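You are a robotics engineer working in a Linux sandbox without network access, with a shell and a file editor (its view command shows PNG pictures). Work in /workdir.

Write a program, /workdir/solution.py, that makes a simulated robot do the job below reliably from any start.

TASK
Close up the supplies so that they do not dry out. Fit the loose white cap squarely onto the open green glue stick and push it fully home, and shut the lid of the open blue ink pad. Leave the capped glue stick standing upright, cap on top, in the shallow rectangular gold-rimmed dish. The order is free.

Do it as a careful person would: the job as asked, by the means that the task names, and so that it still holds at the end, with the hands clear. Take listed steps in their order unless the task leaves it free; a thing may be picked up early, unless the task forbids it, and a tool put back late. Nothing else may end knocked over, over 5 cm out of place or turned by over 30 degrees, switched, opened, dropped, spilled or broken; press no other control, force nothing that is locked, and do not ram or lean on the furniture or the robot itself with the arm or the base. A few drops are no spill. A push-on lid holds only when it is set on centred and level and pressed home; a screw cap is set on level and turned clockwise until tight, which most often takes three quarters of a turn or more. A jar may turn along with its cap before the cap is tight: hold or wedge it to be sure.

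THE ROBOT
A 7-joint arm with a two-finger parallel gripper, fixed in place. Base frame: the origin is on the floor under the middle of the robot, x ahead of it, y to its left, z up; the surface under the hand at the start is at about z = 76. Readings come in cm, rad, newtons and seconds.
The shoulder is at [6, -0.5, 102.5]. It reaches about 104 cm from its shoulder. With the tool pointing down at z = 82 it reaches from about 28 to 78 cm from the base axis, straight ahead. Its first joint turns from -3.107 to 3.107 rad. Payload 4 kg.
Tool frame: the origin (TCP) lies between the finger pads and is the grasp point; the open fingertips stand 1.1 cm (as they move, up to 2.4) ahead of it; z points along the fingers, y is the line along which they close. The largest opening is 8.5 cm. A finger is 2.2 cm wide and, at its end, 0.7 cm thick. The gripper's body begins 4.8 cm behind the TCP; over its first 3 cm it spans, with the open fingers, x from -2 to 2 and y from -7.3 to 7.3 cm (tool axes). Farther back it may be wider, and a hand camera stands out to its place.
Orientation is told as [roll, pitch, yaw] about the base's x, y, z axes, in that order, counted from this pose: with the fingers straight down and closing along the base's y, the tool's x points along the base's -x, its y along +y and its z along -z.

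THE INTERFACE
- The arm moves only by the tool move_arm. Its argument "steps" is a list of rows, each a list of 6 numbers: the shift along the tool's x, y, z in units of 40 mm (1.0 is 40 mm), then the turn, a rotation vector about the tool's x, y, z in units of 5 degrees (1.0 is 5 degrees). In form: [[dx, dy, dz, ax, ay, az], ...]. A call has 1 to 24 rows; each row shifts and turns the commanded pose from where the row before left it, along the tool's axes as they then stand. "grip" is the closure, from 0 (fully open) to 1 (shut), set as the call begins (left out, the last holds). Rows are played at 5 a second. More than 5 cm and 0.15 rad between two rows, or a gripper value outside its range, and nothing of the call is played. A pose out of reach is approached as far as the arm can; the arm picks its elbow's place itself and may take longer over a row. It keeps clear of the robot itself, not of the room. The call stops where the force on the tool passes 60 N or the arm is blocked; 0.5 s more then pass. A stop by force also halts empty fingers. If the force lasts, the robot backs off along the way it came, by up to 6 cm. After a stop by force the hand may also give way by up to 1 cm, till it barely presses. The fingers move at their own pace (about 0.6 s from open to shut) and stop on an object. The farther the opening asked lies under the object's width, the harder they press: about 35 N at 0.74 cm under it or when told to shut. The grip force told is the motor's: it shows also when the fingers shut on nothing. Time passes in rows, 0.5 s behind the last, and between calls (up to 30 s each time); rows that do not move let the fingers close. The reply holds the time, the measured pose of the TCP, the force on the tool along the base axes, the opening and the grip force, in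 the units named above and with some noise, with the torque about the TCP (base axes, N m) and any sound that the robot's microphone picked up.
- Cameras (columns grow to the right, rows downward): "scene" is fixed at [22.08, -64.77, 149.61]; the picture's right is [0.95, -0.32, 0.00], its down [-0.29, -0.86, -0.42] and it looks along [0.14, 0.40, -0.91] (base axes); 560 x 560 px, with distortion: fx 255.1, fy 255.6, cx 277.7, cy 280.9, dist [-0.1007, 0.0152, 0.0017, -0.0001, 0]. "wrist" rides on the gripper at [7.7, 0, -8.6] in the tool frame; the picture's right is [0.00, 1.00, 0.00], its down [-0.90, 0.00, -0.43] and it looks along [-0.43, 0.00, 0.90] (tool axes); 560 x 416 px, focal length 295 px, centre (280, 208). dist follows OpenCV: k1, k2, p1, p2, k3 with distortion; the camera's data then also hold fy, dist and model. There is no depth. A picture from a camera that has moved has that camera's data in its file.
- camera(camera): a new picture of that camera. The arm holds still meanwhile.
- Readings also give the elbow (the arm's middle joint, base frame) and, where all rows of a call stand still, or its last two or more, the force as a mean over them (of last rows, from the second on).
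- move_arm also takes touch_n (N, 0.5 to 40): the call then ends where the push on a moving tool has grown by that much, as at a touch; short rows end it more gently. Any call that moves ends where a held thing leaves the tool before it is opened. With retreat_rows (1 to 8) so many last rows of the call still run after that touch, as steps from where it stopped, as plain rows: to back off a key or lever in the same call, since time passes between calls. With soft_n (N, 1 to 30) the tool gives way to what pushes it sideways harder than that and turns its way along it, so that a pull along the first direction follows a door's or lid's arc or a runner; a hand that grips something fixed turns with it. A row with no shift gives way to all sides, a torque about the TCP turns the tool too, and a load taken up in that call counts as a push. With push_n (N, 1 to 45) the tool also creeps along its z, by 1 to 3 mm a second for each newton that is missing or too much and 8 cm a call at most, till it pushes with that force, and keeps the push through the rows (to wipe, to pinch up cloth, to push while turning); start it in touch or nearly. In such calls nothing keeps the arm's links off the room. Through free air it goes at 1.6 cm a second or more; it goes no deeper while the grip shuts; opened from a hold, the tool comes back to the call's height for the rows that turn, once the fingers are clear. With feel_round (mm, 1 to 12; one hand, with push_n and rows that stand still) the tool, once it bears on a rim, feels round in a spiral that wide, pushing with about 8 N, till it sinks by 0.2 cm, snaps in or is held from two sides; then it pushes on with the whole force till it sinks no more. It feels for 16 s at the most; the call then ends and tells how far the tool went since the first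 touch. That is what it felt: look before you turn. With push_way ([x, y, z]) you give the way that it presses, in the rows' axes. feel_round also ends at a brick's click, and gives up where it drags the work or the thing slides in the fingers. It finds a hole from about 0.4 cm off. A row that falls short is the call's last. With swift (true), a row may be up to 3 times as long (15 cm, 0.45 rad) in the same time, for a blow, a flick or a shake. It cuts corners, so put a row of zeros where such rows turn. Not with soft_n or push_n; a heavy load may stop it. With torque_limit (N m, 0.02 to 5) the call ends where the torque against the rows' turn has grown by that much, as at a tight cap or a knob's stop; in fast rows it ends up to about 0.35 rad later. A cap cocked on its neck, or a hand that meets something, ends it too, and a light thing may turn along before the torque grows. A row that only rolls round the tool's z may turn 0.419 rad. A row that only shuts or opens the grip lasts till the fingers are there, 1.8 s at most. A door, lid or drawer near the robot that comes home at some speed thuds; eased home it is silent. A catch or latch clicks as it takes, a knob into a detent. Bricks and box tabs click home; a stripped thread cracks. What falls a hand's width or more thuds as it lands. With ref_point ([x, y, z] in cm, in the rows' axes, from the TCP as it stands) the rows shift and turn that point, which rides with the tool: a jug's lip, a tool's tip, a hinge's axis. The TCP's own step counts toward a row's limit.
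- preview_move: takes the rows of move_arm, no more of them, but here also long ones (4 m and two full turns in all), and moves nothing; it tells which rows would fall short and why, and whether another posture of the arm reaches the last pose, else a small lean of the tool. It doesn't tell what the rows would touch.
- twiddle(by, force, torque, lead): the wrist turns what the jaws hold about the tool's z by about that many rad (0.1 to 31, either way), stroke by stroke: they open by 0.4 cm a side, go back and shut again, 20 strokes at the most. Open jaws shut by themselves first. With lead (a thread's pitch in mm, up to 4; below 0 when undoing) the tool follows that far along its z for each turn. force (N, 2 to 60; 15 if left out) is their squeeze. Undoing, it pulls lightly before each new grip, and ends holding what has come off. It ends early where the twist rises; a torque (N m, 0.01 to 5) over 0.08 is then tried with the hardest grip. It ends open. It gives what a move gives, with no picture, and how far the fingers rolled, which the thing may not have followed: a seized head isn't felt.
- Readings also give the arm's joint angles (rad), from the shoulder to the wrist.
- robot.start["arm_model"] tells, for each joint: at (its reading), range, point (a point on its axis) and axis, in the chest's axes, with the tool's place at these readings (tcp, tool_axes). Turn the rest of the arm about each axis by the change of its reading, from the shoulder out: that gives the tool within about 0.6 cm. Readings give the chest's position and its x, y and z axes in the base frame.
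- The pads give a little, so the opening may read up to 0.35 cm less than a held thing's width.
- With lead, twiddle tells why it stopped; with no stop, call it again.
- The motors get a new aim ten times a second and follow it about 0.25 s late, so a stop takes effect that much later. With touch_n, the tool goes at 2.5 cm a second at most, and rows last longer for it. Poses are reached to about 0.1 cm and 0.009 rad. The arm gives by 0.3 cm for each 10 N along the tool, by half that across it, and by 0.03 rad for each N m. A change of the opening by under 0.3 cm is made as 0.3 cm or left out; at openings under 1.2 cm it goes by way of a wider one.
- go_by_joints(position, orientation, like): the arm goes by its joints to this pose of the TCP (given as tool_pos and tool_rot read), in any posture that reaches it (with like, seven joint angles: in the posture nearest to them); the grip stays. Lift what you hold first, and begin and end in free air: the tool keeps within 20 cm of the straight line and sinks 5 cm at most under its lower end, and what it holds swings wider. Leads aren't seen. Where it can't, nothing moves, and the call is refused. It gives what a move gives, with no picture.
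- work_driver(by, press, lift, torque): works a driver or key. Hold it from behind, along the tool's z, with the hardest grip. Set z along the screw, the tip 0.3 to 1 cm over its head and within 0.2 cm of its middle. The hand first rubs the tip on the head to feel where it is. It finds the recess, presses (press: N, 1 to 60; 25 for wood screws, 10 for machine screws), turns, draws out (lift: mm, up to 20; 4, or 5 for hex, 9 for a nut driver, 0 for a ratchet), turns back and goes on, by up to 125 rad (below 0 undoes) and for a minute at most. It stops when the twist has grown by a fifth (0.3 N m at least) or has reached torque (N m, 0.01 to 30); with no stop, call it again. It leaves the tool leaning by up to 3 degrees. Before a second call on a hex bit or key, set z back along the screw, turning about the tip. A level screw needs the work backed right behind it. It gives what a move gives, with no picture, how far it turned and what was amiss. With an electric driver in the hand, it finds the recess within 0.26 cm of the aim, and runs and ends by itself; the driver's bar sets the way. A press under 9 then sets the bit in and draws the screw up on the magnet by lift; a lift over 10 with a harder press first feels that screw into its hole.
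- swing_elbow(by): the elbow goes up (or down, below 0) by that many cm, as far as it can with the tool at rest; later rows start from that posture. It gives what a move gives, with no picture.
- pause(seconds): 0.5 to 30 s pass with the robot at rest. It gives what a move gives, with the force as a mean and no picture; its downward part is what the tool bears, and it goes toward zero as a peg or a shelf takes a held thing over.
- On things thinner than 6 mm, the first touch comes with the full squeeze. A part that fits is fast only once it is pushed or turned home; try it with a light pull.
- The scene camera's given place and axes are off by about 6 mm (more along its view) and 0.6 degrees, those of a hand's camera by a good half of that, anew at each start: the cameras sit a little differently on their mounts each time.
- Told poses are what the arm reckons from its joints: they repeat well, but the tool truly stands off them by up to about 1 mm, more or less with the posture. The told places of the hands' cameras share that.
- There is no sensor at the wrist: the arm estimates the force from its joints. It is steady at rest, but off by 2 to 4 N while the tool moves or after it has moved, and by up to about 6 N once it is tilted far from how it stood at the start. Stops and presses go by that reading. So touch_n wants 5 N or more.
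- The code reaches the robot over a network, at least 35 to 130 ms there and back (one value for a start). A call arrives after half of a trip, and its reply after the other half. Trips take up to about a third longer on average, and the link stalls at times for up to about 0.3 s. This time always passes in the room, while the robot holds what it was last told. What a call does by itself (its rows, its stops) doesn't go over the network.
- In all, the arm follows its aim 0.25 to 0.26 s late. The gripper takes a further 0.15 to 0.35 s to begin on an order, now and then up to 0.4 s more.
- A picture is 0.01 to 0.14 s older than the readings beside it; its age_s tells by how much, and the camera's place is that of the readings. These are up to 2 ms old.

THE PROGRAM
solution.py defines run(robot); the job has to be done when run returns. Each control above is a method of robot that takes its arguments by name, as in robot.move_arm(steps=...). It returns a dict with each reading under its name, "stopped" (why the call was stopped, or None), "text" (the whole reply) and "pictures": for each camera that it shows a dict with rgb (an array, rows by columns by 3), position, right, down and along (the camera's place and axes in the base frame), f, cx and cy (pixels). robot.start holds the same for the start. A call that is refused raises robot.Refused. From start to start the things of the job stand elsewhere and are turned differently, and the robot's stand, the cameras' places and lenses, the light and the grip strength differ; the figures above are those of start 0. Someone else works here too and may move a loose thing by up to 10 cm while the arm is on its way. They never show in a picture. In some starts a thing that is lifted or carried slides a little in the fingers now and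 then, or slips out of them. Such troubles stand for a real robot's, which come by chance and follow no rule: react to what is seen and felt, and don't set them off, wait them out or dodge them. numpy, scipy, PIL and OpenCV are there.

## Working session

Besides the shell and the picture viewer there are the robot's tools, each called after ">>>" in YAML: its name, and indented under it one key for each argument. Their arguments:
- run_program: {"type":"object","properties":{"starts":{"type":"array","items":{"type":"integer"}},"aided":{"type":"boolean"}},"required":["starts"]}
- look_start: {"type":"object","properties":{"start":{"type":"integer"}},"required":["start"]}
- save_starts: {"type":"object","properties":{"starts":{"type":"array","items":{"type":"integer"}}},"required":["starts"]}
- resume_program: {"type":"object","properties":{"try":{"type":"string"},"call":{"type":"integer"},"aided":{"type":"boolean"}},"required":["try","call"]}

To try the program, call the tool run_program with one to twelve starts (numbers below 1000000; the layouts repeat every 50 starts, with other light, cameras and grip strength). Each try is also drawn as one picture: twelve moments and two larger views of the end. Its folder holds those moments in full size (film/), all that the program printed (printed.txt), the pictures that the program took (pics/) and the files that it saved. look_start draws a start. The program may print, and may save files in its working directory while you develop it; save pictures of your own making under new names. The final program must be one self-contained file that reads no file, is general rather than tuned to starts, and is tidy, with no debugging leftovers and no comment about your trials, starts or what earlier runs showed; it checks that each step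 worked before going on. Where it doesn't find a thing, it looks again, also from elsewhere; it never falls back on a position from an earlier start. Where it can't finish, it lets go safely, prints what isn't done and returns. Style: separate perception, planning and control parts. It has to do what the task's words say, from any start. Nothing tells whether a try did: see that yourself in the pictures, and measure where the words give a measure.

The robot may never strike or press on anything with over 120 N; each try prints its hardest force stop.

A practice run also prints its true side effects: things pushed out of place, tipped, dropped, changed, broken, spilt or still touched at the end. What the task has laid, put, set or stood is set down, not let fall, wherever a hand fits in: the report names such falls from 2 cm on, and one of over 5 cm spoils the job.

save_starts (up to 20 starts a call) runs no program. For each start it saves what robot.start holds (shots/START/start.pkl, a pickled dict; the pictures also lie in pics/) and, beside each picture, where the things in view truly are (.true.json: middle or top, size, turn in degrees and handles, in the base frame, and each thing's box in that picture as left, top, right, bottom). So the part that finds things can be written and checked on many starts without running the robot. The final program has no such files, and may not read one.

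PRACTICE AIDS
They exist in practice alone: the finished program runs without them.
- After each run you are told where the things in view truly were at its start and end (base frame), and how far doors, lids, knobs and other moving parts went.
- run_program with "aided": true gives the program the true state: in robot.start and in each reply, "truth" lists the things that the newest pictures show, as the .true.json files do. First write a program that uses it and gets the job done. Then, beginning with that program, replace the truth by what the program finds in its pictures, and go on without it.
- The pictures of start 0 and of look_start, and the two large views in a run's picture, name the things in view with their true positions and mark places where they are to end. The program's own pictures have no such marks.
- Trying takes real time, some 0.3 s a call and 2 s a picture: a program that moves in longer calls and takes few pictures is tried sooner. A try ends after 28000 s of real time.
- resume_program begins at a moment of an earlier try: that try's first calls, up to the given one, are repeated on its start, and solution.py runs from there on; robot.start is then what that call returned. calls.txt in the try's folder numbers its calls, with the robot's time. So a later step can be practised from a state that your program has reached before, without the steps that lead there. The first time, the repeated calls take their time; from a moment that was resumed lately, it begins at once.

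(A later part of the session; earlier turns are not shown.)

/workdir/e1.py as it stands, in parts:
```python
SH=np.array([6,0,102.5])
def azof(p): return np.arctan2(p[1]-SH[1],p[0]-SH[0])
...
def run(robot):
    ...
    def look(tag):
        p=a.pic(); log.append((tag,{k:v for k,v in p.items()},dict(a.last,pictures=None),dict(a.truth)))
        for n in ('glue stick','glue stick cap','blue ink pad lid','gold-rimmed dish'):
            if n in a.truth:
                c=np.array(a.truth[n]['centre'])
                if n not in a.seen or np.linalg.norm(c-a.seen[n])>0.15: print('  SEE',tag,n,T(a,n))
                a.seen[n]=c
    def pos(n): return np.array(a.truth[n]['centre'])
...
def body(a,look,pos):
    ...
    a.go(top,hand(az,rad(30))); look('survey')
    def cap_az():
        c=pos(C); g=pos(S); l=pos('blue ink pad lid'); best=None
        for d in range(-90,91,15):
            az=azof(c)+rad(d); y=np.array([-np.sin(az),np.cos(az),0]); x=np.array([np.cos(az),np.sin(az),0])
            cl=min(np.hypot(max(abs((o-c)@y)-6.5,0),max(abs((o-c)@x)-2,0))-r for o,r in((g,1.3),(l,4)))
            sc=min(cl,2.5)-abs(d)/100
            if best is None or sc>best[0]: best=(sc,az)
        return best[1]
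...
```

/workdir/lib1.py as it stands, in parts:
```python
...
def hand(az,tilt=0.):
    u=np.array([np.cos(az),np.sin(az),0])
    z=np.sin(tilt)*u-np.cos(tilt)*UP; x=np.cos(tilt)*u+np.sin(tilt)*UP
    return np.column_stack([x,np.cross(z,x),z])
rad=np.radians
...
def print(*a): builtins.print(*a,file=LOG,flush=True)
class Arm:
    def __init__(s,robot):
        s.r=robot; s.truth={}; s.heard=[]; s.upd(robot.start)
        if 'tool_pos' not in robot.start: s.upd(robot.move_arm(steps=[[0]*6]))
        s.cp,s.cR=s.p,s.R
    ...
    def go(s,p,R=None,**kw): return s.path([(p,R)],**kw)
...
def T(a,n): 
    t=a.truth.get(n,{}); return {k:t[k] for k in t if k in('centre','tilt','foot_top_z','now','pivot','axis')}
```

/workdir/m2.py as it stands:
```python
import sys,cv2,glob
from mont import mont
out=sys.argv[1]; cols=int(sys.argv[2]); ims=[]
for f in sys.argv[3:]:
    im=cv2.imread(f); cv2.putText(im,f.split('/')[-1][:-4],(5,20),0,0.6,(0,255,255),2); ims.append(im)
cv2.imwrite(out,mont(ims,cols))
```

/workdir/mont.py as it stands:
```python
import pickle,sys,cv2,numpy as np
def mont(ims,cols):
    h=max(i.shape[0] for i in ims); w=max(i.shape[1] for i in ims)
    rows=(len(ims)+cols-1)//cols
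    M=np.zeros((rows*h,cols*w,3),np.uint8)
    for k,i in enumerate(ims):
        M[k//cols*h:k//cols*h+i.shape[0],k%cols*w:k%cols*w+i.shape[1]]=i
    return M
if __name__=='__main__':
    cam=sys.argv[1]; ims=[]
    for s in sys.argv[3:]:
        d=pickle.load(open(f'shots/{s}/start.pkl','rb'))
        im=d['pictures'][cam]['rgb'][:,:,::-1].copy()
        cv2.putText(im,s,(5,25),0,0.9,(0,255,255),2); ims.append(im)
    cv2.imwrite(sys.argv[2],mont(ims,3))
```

>>> run_program:
  starts: [1,2,4,5,11,29]
  aided: true

```text
start 1: the program ran to its end; ended at 70 s after 71 calls; force stops 0; side effects: none; picture: runs/010_start1/film.png
truly, at the start (base frame, cm): glue stick middle [33.5, 16.9, 80.1], turned 77.0 degrees; blue ink pad lid middle [75.0, 16.3, 80.5], turned to 110.1 degrees (shut 0.0, open 150.0); gold-rimmed dish middle [85.7, -35.9, 77.1], turned 180.0 degrees; white chipboard tag middle [44.0, -6.0, 76.1], turned 171.0 degrees; brown chipboard tag middle [54.0, -6.0, 76.1], turned -173.0 degrees; memories stamp middle [45.0, -18.0, 77.5], turned 175.0 degrees; hello stamp middle [55.0, -18.0, 77.5], turned -176.0 degrees; crepe glue eraser middle [33.0, -15.0, 76.5], turned -168.0 degrees; red marker cap middle [64.5, -2.0, 76.8], turned 166.0 degrees; red marker middle [65.9, 3.1, 76.8], turned 166.0 degrees; pencil middle [66.0, -18.0, 76.4], turned -92.0 degrees; red ink pad lid middle [39.0, -29.9, 77.6], turned to -0.0 degrees (shut 0.0, open 150.0); glue stick cap middle [61.0, 18.0, 77.3], turned 180.0 degrees; red ink pad middle [39.0, -30.0, 76.7], turned 180.0 degrees; gold button middle [74.8, -8.7, 76.8], turned -61.0 degrees; gold button middle [76.1, -2.8, 76.8], turned -146.0 degrees
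truly, at the end (base frame, cm): glue stick middle [85.8, -37.9, 80.8], turned 21.0 degrees; blue ink pad lid middle [75.2, 22.2, 77.6], turned to -0.0 degrees (shut 0.0, open 150.0); gold-rimmed dish middle [85.7, -35.9, 77.1], turned 180.0 degrees; blue ink pad middle [75.2, 22.1, 76.7], turned 180.0 degrees; red marker middle [65.9, 3.1, 76.8], turned 166.0 degrees; red marker cap middle [64.5, -2.0, 76.8], turned 166.0 degrees; gold button middle [76.1, -2.8, 76.8], turned -146.0 degrees; gold button middle [77.1, -3.5, 77.1], turned -27.0 degrees; gold button middle [78.1, -3.6, 77.4], turned 7.0 degrees; gold button middle [78.2, -3.1, 76.8], turned -163.0 degrees; gold button middle [79.1, -3.9, 77.1], turned -44.0 degrees; gold button middle [76.9, -4.7, 76.8], turned -112.0 degrees; gold button middle [80.2, -3.6, 76.8], turned 180.0 degrees; gold button middle [78.9, -5.1, 76.8], turned -129.0 degrees; clear charm box middle [77.2, -6.5, 77.6], turned 168.0 degrees; gold button middle [78.5, -6.3, 77.1], turned -10.0 degrees
truly, parts that move: blue ink pad lid turns from 0 (shut) to 150 (open) degrees: 110.1 at the start, -0 to 110.1 on the way, -0 at the end; red ink pad lid turns from 0 (shut) to 150 (open) degrees: -0 at the start, -0 to -0 on the way, -0 at the end; trimmer rail turns from 0 (shut) to 100 (open) degrees: -0 at the start, -0 to -0 on the way, -0 at the end; width stop slides from 0 (shut) to 90 (open) mm: 0 at the start, 0 to 0 on the way, 0 at the end

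start 2: the program ran to its end; ended at 70 s after 71 calls; force stops 0; side effects: none; picture: runs/010_start2/film.png
truly, at the start (base frame, cm): glue stick middle [57.4, 12.3, 80.1], turned -67.0 degrees; blue ink pad lid middle [75.0, 16.3, 80.5], turned to 110.1 degrees (shut 0.0, open 150.0); gold-rimmed dish middle [85.7, -35.8, 77.1], turned 180.0 degrees; white chipboard tag middle [44.0, -6.0, 76.1], turned 171.0 degrees; glue stick cap middle [61.0, 18.0, 77.3], turned -180.0 degrees; brown chipboard tag middle [54.0, -6.0, 76.1], turned -173.0 degrees; red marker middle [65.9, 3.1, 76.8], turned 166.0 degrees; red marker cap middle [64.5, -2.0, 76.8], turned 166.0 degrees; crepe glue eraser middle [33.0, -15.0, 76.5], turned -168.0 degrees; memories stamp middle [45.0, -18.0, 77.5], turned 175.0 degrees; hello stamp middle [55.0, -18.0, 77.5], turned -176.0 degrees
truly, at the end (base frame, cm): glue stick middle [85.8, -37.8, 80.8], turned -105.0 degrees; blue ink pad lid middle [75.1, 22.2, 77.6], turned to -0.0 degrees (shut 0.0, open 150.0); gold-rimmed dish middle [85.7, -35.8, 77.1], turned 180.0 degrees; blue ink pad middle [75.1, 22.0, 76.7], turned 180.0 degrees; red marker middle [65.9, 3.1, 76.8], turned 166.0 degrees; red marker cap middle [64.5, -2.0, 76.8], turned 166.0 degrees; gold button middle [76.1, -2.8, 76.8], turned -146.0 degrees; gold button middle [77.1, -3.5, 77.1], turned -27.0 degrees; gold button middle [78.1, -3.6, 77.4], turned 7.0 degrees; gold button middle [78.2, -3.1, 76.8], turned -163.0 degrees; gold button middle [79.1, -3.9, 77.1], turned -44.0 degrees; gold button middle [76.9, -4.6, 76.8], turned -112.0 degrees; gold button middle [80.2, -3.5, 76.8], turned -180.0 degrees; gold button middle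 [78.9, -5.0, 76.8], turned -129.0 degrees; clear charm box middle [77.2, -6.5, 77.6], turned 168.0 degrees; gold button middle [78.5, -6.2, 77.1], turned -10.0 degrees
truly, parts that move: blue ink pad lid turns from 0 (shut) to 150 (open) degrees: 110.1 at the start, -0 to 110.1 on the way, -0 at the end; trimmer rail turns from 0 (shut) to 100 (open) degrees: -0 at the start, -0 to -0 on the way, -0 at the end; width stop slides from 0 (shut) to 90 (open) mm: 0 at the start, 0 to 0 on the way, 0 at the end; swing-out ruler turns from 0 (shut) to 90 (open) degrees: 0 at the start, 0 to 0 on the way, 0 at the end

start 4: the program ran to its end; ended at 75 s after 71 calls; force stops 0; side effects: none; picture: runs/010_start4/film.png
truly, at the start (base frame, cm): glue stick middle [32.8, 2.1, 80.1], turned 17.0 degrees; blue ink pad lid middle [75.0, 16.3, 80.5], turned to 110.1 degrees (shut 0.0, open 150.0); gold-rimmed dish middle [85.7, -35.9, 77.1], turned 180.0 degrees; glue stick cap middle [61.0, 18.0, 77.3], turned 180.0 degrees
truly, at the end (base frame, cm): glue stick middle [85.6, -37.8, 80.8], turned -12.0 degrees; blue ink pad lid middle [75.1, 22.1, 77.6], turned to -0.0 degrees (shut 0.0, open 150.0); gold-rimmed dish middle [85.7, -35.9, 77.1], turned 180.0 degrees; blue ink pad middle [75.1, 22.0, 76.7], turned 180.0 degrees; red marker middle [65.9, 3.1, 76.8], turned 166.0 degrees; red marker cap middle [64.5, -2.0, 76.8], turned 166.0 degrees; gold button middle [76.1, -2.8, 76.8], turned -146.0 degrees; gold button middle [77.1, -3.5, 77.1], turned -27.0 degrees; gold button middle [78.1, -3.6, 77.4], turned 7.0 degrees; gold button middle [78.2, -3.1, 76.8], turned -163.0 degrees; gold button middle [79.1, -3.9, 77.1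], turned -44.0 degrees; gold button middle [76.9, -4.7, 76.8], turned -112.0 degrees; gold button middle [80.2, -3.6, 76.8], turned 180.0 degrees; gold button middle [78.9, -5.1, 76.8], turned -129.0 degrees; clear charm box middle [77.2, -6.5, 77.6], turned 168.0 degrees; gold button middle [78.5, -6.3, 77.1], turned -10.0 degrees
truly, parts that move: blue ink pad lid turns from 0 (shut) to 150 (open) degrees: 110.1 at the start, -0 to 110.1 on the way, -0 at the end; trimmer rail turns from 0 (shut) to 100 (open) degrees: -0 at the start, -0 to -0 on the way, -0 at the end; red ink pad lid turns from 0 (shut) to 150 (open) degrees: -0 at the start, -0 to -0 on the way, -0 at the end; width stop slides from 0 (shut) to 90 (open) mm: 0 at the start, 0 to 0 on the way, 0 at the end; swing-out ruler turns from 0 (shut) to 90 (open) degrees: 0 at the start, 0 to 0 on the way, 0 at the end

start 5: the program ran to its end; ended at 70 s after 71 calls; force stops 0; side effects: none; picture: runs/010_start5/film.png
truly, at the start (base frame, cm): glue stick middle [40.1, 26.9, 80.1], turned -56.0 degrees; blue ink pad lid middle [75.0, 16.3, 80.5], turned to 110.1 degrees (shut 0.0, open 150.0); gold-rimmed dish middle [85.7, -35.9, 77.1], turned 180.0 degrees; memories stamp middle [45.0, -18.0, 77.5], turned 175.0 degrees; crepe glue eraser middle [33.0, -15.0, 76.5], turned -168.0 degrees; red ink pad lid middle [39.0, -29.9, 77.6], turned to -0.0 degrees (shut 0.0, open 150.0); red ink pad middle [39.0, -30.0, 76.7], turned 180.0 degrees; hello stamp middle [55.0, -18.0, 77.5], turned -176.0 degrees; white chipboard tag middle [44.0, -6.0, 76.1], turned 171.0 degrees; brown chipboard tag middle [54.0, -6.0, 76.1], turned -173.0 degrees; spray cleaner trigger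 middle [28.5, -54.3, 98.5], turned to -0.0 degrees (shut 0.0, open 20.0); pencil middle [66.0, -18.0, 76.4], turned -92.0 degrees; daylight lamp switch rocker middle [36.0, -61.0, 106.3], turned to 7.0 degrees (shut -7.0, open 7.0); spray cleaner middle [32.0, -53.0, 89.5], turned 20.0 degrees; red marker cap middle [64.5, -2.0, 76.8], turned 166.0 degrees
truly, at the end (base frame, cm): blue ink pad lid middle [75.1, 22.2, 77.6], turned to -0.0 degrees (shut 0.0, open 150.0); gold-rimmed dish middle [85.7, -35.9, 77.1], turned 180.0 degrees; blue ink pad middle [75.1, 22.0, 76.7], turned 180.0 degrees; red marker middle [65.9, 3.1, 76.8], turned 166.0 degrees; red marker cap middle [64.5, -2.0, 76.8], turned 166.0 degrees; gold button middle [76.1, -2.8, 76.8], turned -146.0 degrees; gold button middle [77.1, -3.5, 77.1], turned -27.0 degrees; gold button middle [78.1, -3.6, 77.4], turned 7.0 degrees; gold button middle [78.2, -3.1, 76.8], turned -163.0 degrees; gold button middle [79.1, -3.9, 77.1], turned -44.0 degrees; gold button middle [76.9, -4.7, 76.8], turned -112.0 degrees; gold button middle [80.2, -3.6, 76.8], turned 180.0 degrees; gold button middle [78.9, -5.1, 76.8], turned -129.0 degrees; clear charm box middle [77.2, -6.5, 77.6], turned 168.0 degrees; gold button middle [78.5, -6.3, 77.1], turned -10.0 degrees; gold button middle [77.3, -6.7, 76.8], turned -78.0 degrees
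truly, parts that move: blue ink pad lid turns from 0 (shut) to 150 (open) degrees: 110.1 at the start, -0 to 110.1 on the way, -0 at the end; red ink pad lid turns from 0 (shut) to 150 (open) degrees: -0 at the start, -0 to -0 on the way, -0 at the end; spray cleaner trigger turns from 0 (shut) to 20 (open) degrees: -0 at the start, -0 to -0 on the way, -0 at the end; daylight lamp switch rocker turns from -7 (shut) to 7 (open) degrees: 7 at the start, 7 to 7 on the way, 7 at the end; trimmer rail turns from 0 (shut) to 100 (open) degrees: -0 at the start, -0 to -0 on the way, -0 at the end; width stop slides from 0 (shut) to 90 (open) mm: 0 at the start, 0 to 0 on the way, 0 at the end

start 11: the program ran to its end; ended at 71 s after 71 calls; force stops 0; side effects: none; picture: runs/010_start11/film.png
truly, at the start (base frame, cm): glue stick middle [48.6, -22.9, 80.1], turned -179.0 degrees; blue ink pad lid middle [61.0, -45.1, 80.5], turned to 110.1 degrees (shut 0.0, open 150.0); gold-rimmed dish middle [29.8, -92.4, 77.1], turned 140.0 degrees; glue stick cap middle [52.3, -33.9, 77.3], turned 135.0 degrees
truly, at the end (base frame, cm): glue stick middle [28.4, -94.0, 80.8], turned 134.0 degrees; blue ink pad lid middle [65.3, -41.0, 77.6], turned to -0.0 degrees (shut 0.0, open 150.0); gold-rimmed dish middle [29.8, -92.4, 77.1], turned 140.0 degrees; blue ink pad middle [65.2, -41.1, 76.7], turned 135.0 degrees; red marker middle [45.2, -47.9, 76.8], turned 121.0 degrees; red marker cap middle [40.7, -50.6, 76.8], turned 121.0 degrees; gold button middle [48.3, -59.3, 76.8], turned 169.0 degrees; gold button middle [48.5, -60.5, 77.1], turned -72.0 degrees; gold button middle [49.2, -61.2, 77.4], turned -38.0 degrees; gold button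 middle [49.6, -61.0, 76.8], turned 152.0 degrees; gold button middle [49.6, -62.2, 77.1], turned -89.0 degrees; gold button middle [47.5, -61.2, 76.8], turned -157.0 degrees; gold button middle [50.7, -62.7, 76.8], turned 135.0 degrees; gold button middle [48.7, -62.9, 76.8], turned -174.0 degrees; clear charm box middle [46.4, -62.7, 77.6], turned 123.0 degrees; gold button middle [47.6, -63.5, 77.1], turned -55.0 degrees
truly, parts that move: blue ink pad lid turns from 0 (shut) to 150 (open) degrees: 110.1 at the start, -0 to 110.1 on the way, -0 at the end; trimmer rail turns from 0 (shut) to 100 (open) degrees: -0 at the start, -0 to -0 on the way, -0 at the end; width stop slides from 0 (shut) to 90 (open) mm: 0 at the start, 0 to 0 on the way, 0 at the end

start 29: the program ran to its end; ended at 20 s after 21 calls; force stops 0; side effects: none; picture: runs/010_start29/film.png
truly, at the start (base frame, cm): glue stick middle [49.6, -13.9, 80.1], turned -10.0 degrees; blue ink pad lid middle [64.6, -41.5, 80.5], turned to 110.1 degrees (shut 0.0, open 150.0); gold-rimmed dish middle [35.2, -85.9, 77.1], turned 135.0 degrees; glue stick cap middle [55.9, -30.4, 77.3], turned 135.0 degrees; white chipboard tag middle [26.9, -35.4, 76.1], turned 126.0 degrees
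truly, at the end (base frame, cm): glue stick middle [49.6, -13.9, 80.1], turned -10.0 degrees; blue ink pad lid middle [64.6, -41.5, 80.5], turned to 110.1 degrees (shut 0.0, open 150.0); gold-rimmed dish middle [35.2, -85.9, 77.1], turned 135.0 degrees; glue stick cap middle [32.9, -17.8, 77.3], turned -89.0 degrees; red marker middle [48.8, -44.4, 76.8], turned 121.0 degrees; blue ink pad middle [68.6, -37.5, 76.7], turned 135.0 degrees; white chipboard tag middle [26.9, -35.4, 76.1], turned 126.0 degrees; brown chipboard tag middle [33.9, -42.4, 76.1], turned 142.0 degrees; red marker cap middle [44.2, -47.0, 76.8], turned 121.0 degrees
truly, parts that move: blue ink pad lid turns from 0 (shut) to 150 (open) degrees: 110.1 at the start, 110.1 to 110.1 on the way, 110.1 at the end
```

```bash
cd /workdir; for s in 1 2 4 5 11 29; do echo == $s; grep -E "joint angles|LOST|NOT|short" runs/010_start$s/log.txt | cut -c1-150; done; tail -22 runs/010_start29/log.txt | cut -c1-220; python3 m2.py v/a.png 3 $(ls runs/010_start29/pics/*.png | tail -5)
```

```text
== 1
joint angles: [0.403, -0.068, 0.072, 2.021, 0.009, 0.661, -0.007]
== 2
joint angles: [0.199, -0.063, -0.024, 2.014, -0.012, 0.667, 0.014]
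== 4
joint angles: [0.169, -0.061, -0.016, 2.011, -0.002, 0.672, 0.005]
== 5
joint angles: [0.403, -0.063, 0.016, 2.014, -0.012, 0.668, 0.017]
== 11
joint angles: [-0.534, -0.065, 0.073, 2.016, 0.009, 0.668, -0.009]
== 29
joint angles: [-0.552, -0.059, -0.047, 2.011, -0.009, 0.672, 0.007]
LOST CAP
tool_rot: [-0.002, 0.52, 2.64]
wrist_force: [-1.8, -0.9, 2.0]
moment: [0.2, -0.09, 0.02]
width: 8.51
finger_force: 0.0
joint angles: [-0.552, -0.059, -0.047, 2.011, -0.009, 0.672, 0.007]
elbow: [3.5, 0.9, 144.49]
chest position: [-0.0, 0.0, 102.48]
chest axes: [[1.0, 0.0, 0.0], [0.0, 1.0, 0.0], [0.0, 0.0, 1.0]]
go [ 42.92 -20.02 106.  ] err [-0.03 -0.02  0.01] [ 0.19  0.13 -0.28] F [-1.8, -1.0, 2.0] w 8.51 0.0 t 8.1 
go [ 55.9 -30.4  94. ] err [-0.05 -0.01  0.03] [ 0.22  0.14 -0.02] F [-2.0, -0.1, 1.4] w 5.12 0.0 t 10.1 
go [ 55.9 -30.4  88. ] err [ 0.01 -0.01 -0.01] [ 0.22  0.14 -0.02] F [-0.2, -0.1, 0.4] w 5.12 0.2 t 11.2 
go [ 55.9 -30.4  81.8] err [ 0.02 -0.04  0.06] [ 0.22  0.14 -0.02] F [-0.7, -0.6, 0.9] w 5.12 0.1 t 12.3 
go [ 55.9 -30.4  78.9] err [ 0.06 -0.03  0.08] [ 0.16  0.04 -0.02] F [-0.9, 0.3, 1.2] w 5.12 0.0 t 13.2 
grip 0.8 2.62 19.3 [ 55.92 -30.41  78.93] [-1.4, 0.1, 1.6] 
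go [ 55.9 -30.4  88.5] err [ 0.01 -0.02  0.03] [ 0.16  0.04 -0.02] F [-0.1, -0.2, -0.3] w 2.62 19.6 t 16.0 
  SEE cap up glue stick cap {'centre': [55.9, -30.4, 87.0], 'tilt': 0, 'foot_top_z': [85.6, 88.3]}
go [ 49.6 -13.9  88.5] err [ 0.51 -1.33 -0.01] [-0.29 -0.15 -1.09] F [-0.6, -0.4, 1.3] w 1.73 0.1 t 17.8 stopped in row 6: the held thing left the tool; the commanded pose is now the measured one
d in row 6: the held thing left the tool; the commanded pose is now the measured one
  SEE over stick glue stick cap {'centre': [33.0, -17.8, 77.3], 'tilt': 89, 'foot_top_z': [75.6, 79.0]}
LOST CAP
go [ 50.11 -15.23  98.49] err [-0.03  0.01  0.  ] [ 0.13  0.2  -0.06] F [-1.0, -1.4, 1.3] w 8.48 0.0 t 19.7 
```

View /workdir/v/a.png

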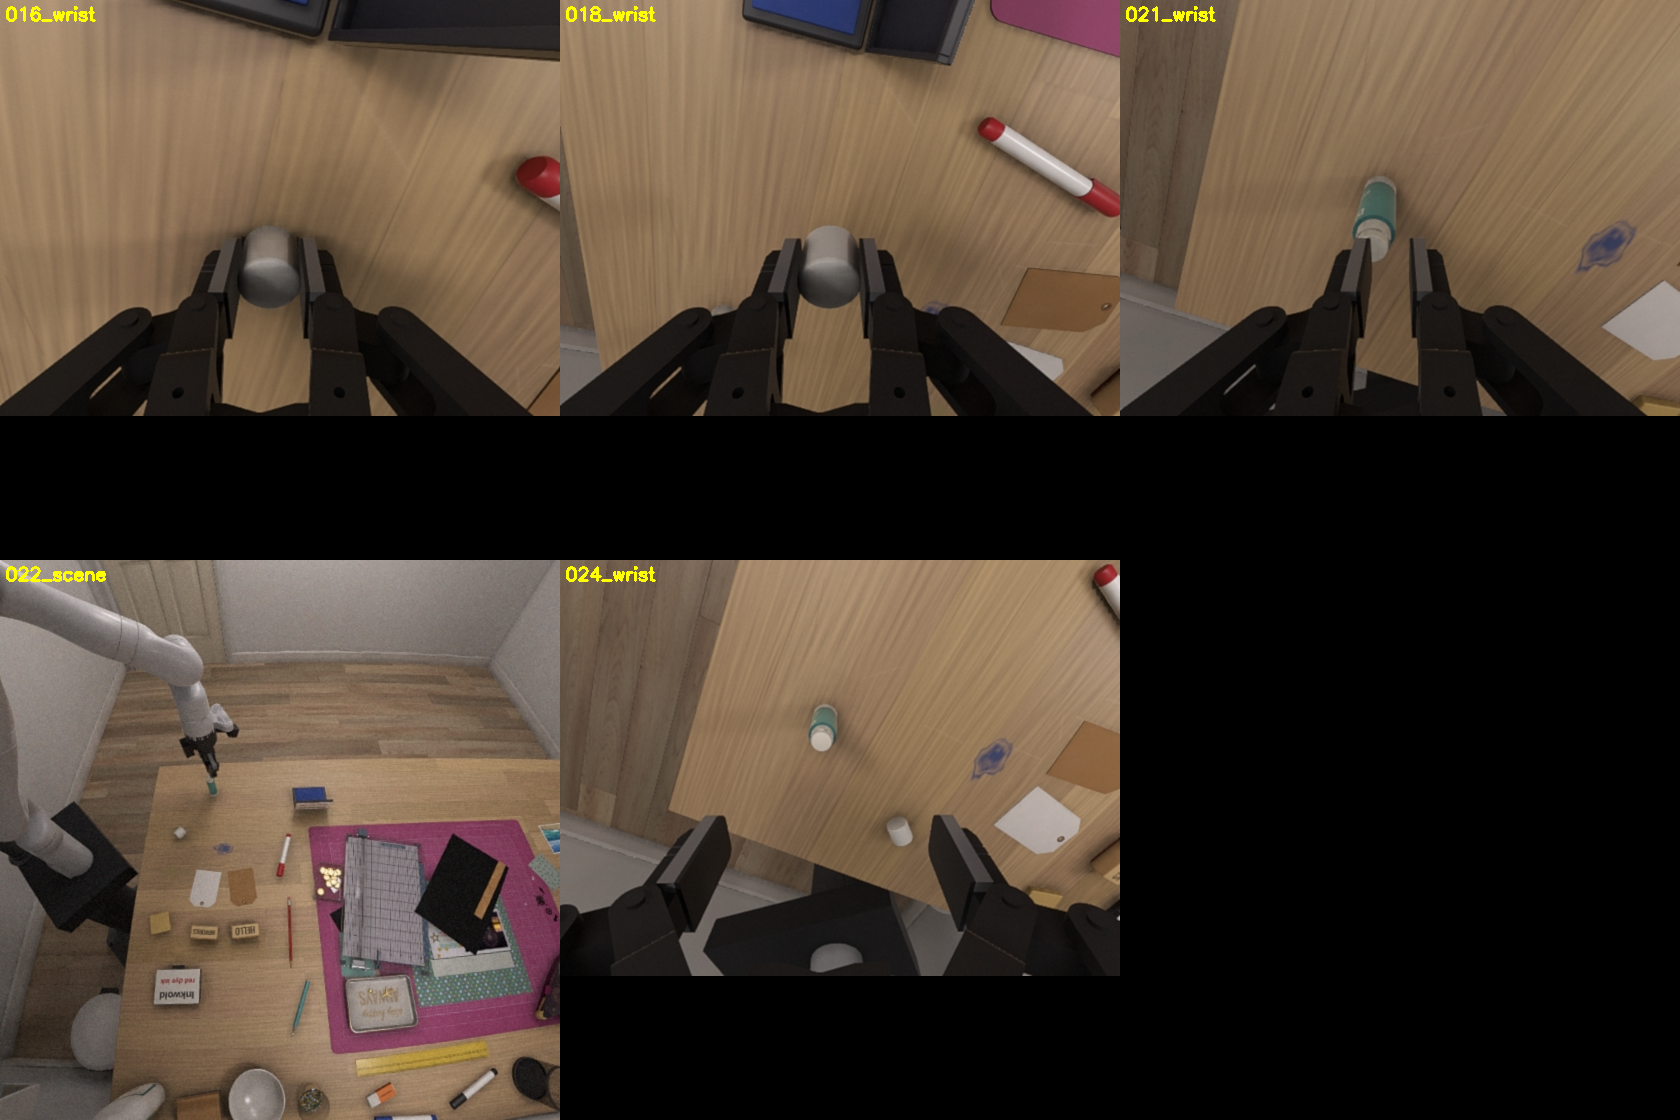

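```bash
cd /workdir; python3 - <<'E'
import pickle,numpy as np
from scipy.spatial.transform import Rotation as Rot
np.set_printoptions(suppress=True,linewidth=200,precision=2)
A=[]
for s in range(50):
    d=pickle.load(open(f'shots/{s}/start.pkl','rb')); w=d['pictures']['wrist']
    R=Rot.from_euler('xyz',d['tool_rot']).as_matrix()@np.diag([-1.,1,-1])
    A.append([*(R.T@(w['position']-d['tool_pos'])),*(R.T@w['along']),*(R.T@w['right']),w['f'],w['cx'],w['cy'],'dist' in w,*np.median(w['rgb'].reshape(-1,3),0)])
A=np.array(A); print(A[:8]); print(A.min(0)); print(A.max(0))
s=open('e1.py').read()
s=s.replace("    def cap_az():","""    D=pos('gold-rimmed dish'); ad=azof(D); u=np.array([np.cos(ad),np.sin(ad),0])
    a.go(SH+48*u+[0,0,2],hand(ad+0.15,rad(45))); look('survey dish')
    a.go(D-14*u+[0,0,17],hand(ad,rad(45))); look('dish look')
    a.go(D-5*u+[0,0,13],hand(ad,rad(55))); look('dish close')
    a.go(SH+58*np.array([np.cos(az),np.sin(az),0]),hand(az,rad(10))); look('survey near')
    def cap_az():""")
open('e1.py','w').write(s)
E
cat lib1.py e1.py > solution.py
```

```text
[[  7.75  -0.01  -8.58  -0.43   0.     0.9    0.     1.    -0.   295.3  280.   208.     0.   103.    85.    69.  ]
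 [  7.59  -0.03  -8.6   -0.43  -0.     0.9    0.     1.     0.   295.3  280.   208.     0.   125.   103.    80.  ]
 [  7.65   0.08  -8.59  -0.43  -0.     0.9   -0.     1.     0.   295.3  280.   208.     0.   135.   112.    89.  ]
 [  7.72   0.09  -8.58  -0.43  -0.     0.9   -0.     1.     0.   295.3  280.   208.     0.   117.    97.    79.  ]
 [  7.63  -0.07  -8.6   -0.43   0.     0.9    0.     1.    -0.   295.3  280.   208.     0.   118.    98.    76.  ]
 [  7.7   -0.09  -8.6   -0.43   0.     0.9    0.     1.    -0.   295.3  280.   208.     0.   113.    95.    78.  ]
 [  7.73   0.1   -8.57  -0.43  -0.     0.9   -0.     1.    -0.   295.3  280.   208.     0.   129.   104.    82.  ]
 [  7.77   0.07  -8.58  -0.43  -0.     0.9   -0.     1.     0.   295.3  280.   208.     0.   110.   100.    85.  ]]
[  7.56  -0.11  -8.63  -0.43  -0.     0.9   -0.     1.    -0.   295.3  280.   208.     0.    95.    83.    64.  ]
[  7.79   0.12  -8.52  -0.43   0.     0.9    0.     1.     0.   295.3  280.   208.     0.   154.   127.   105.  ]
```

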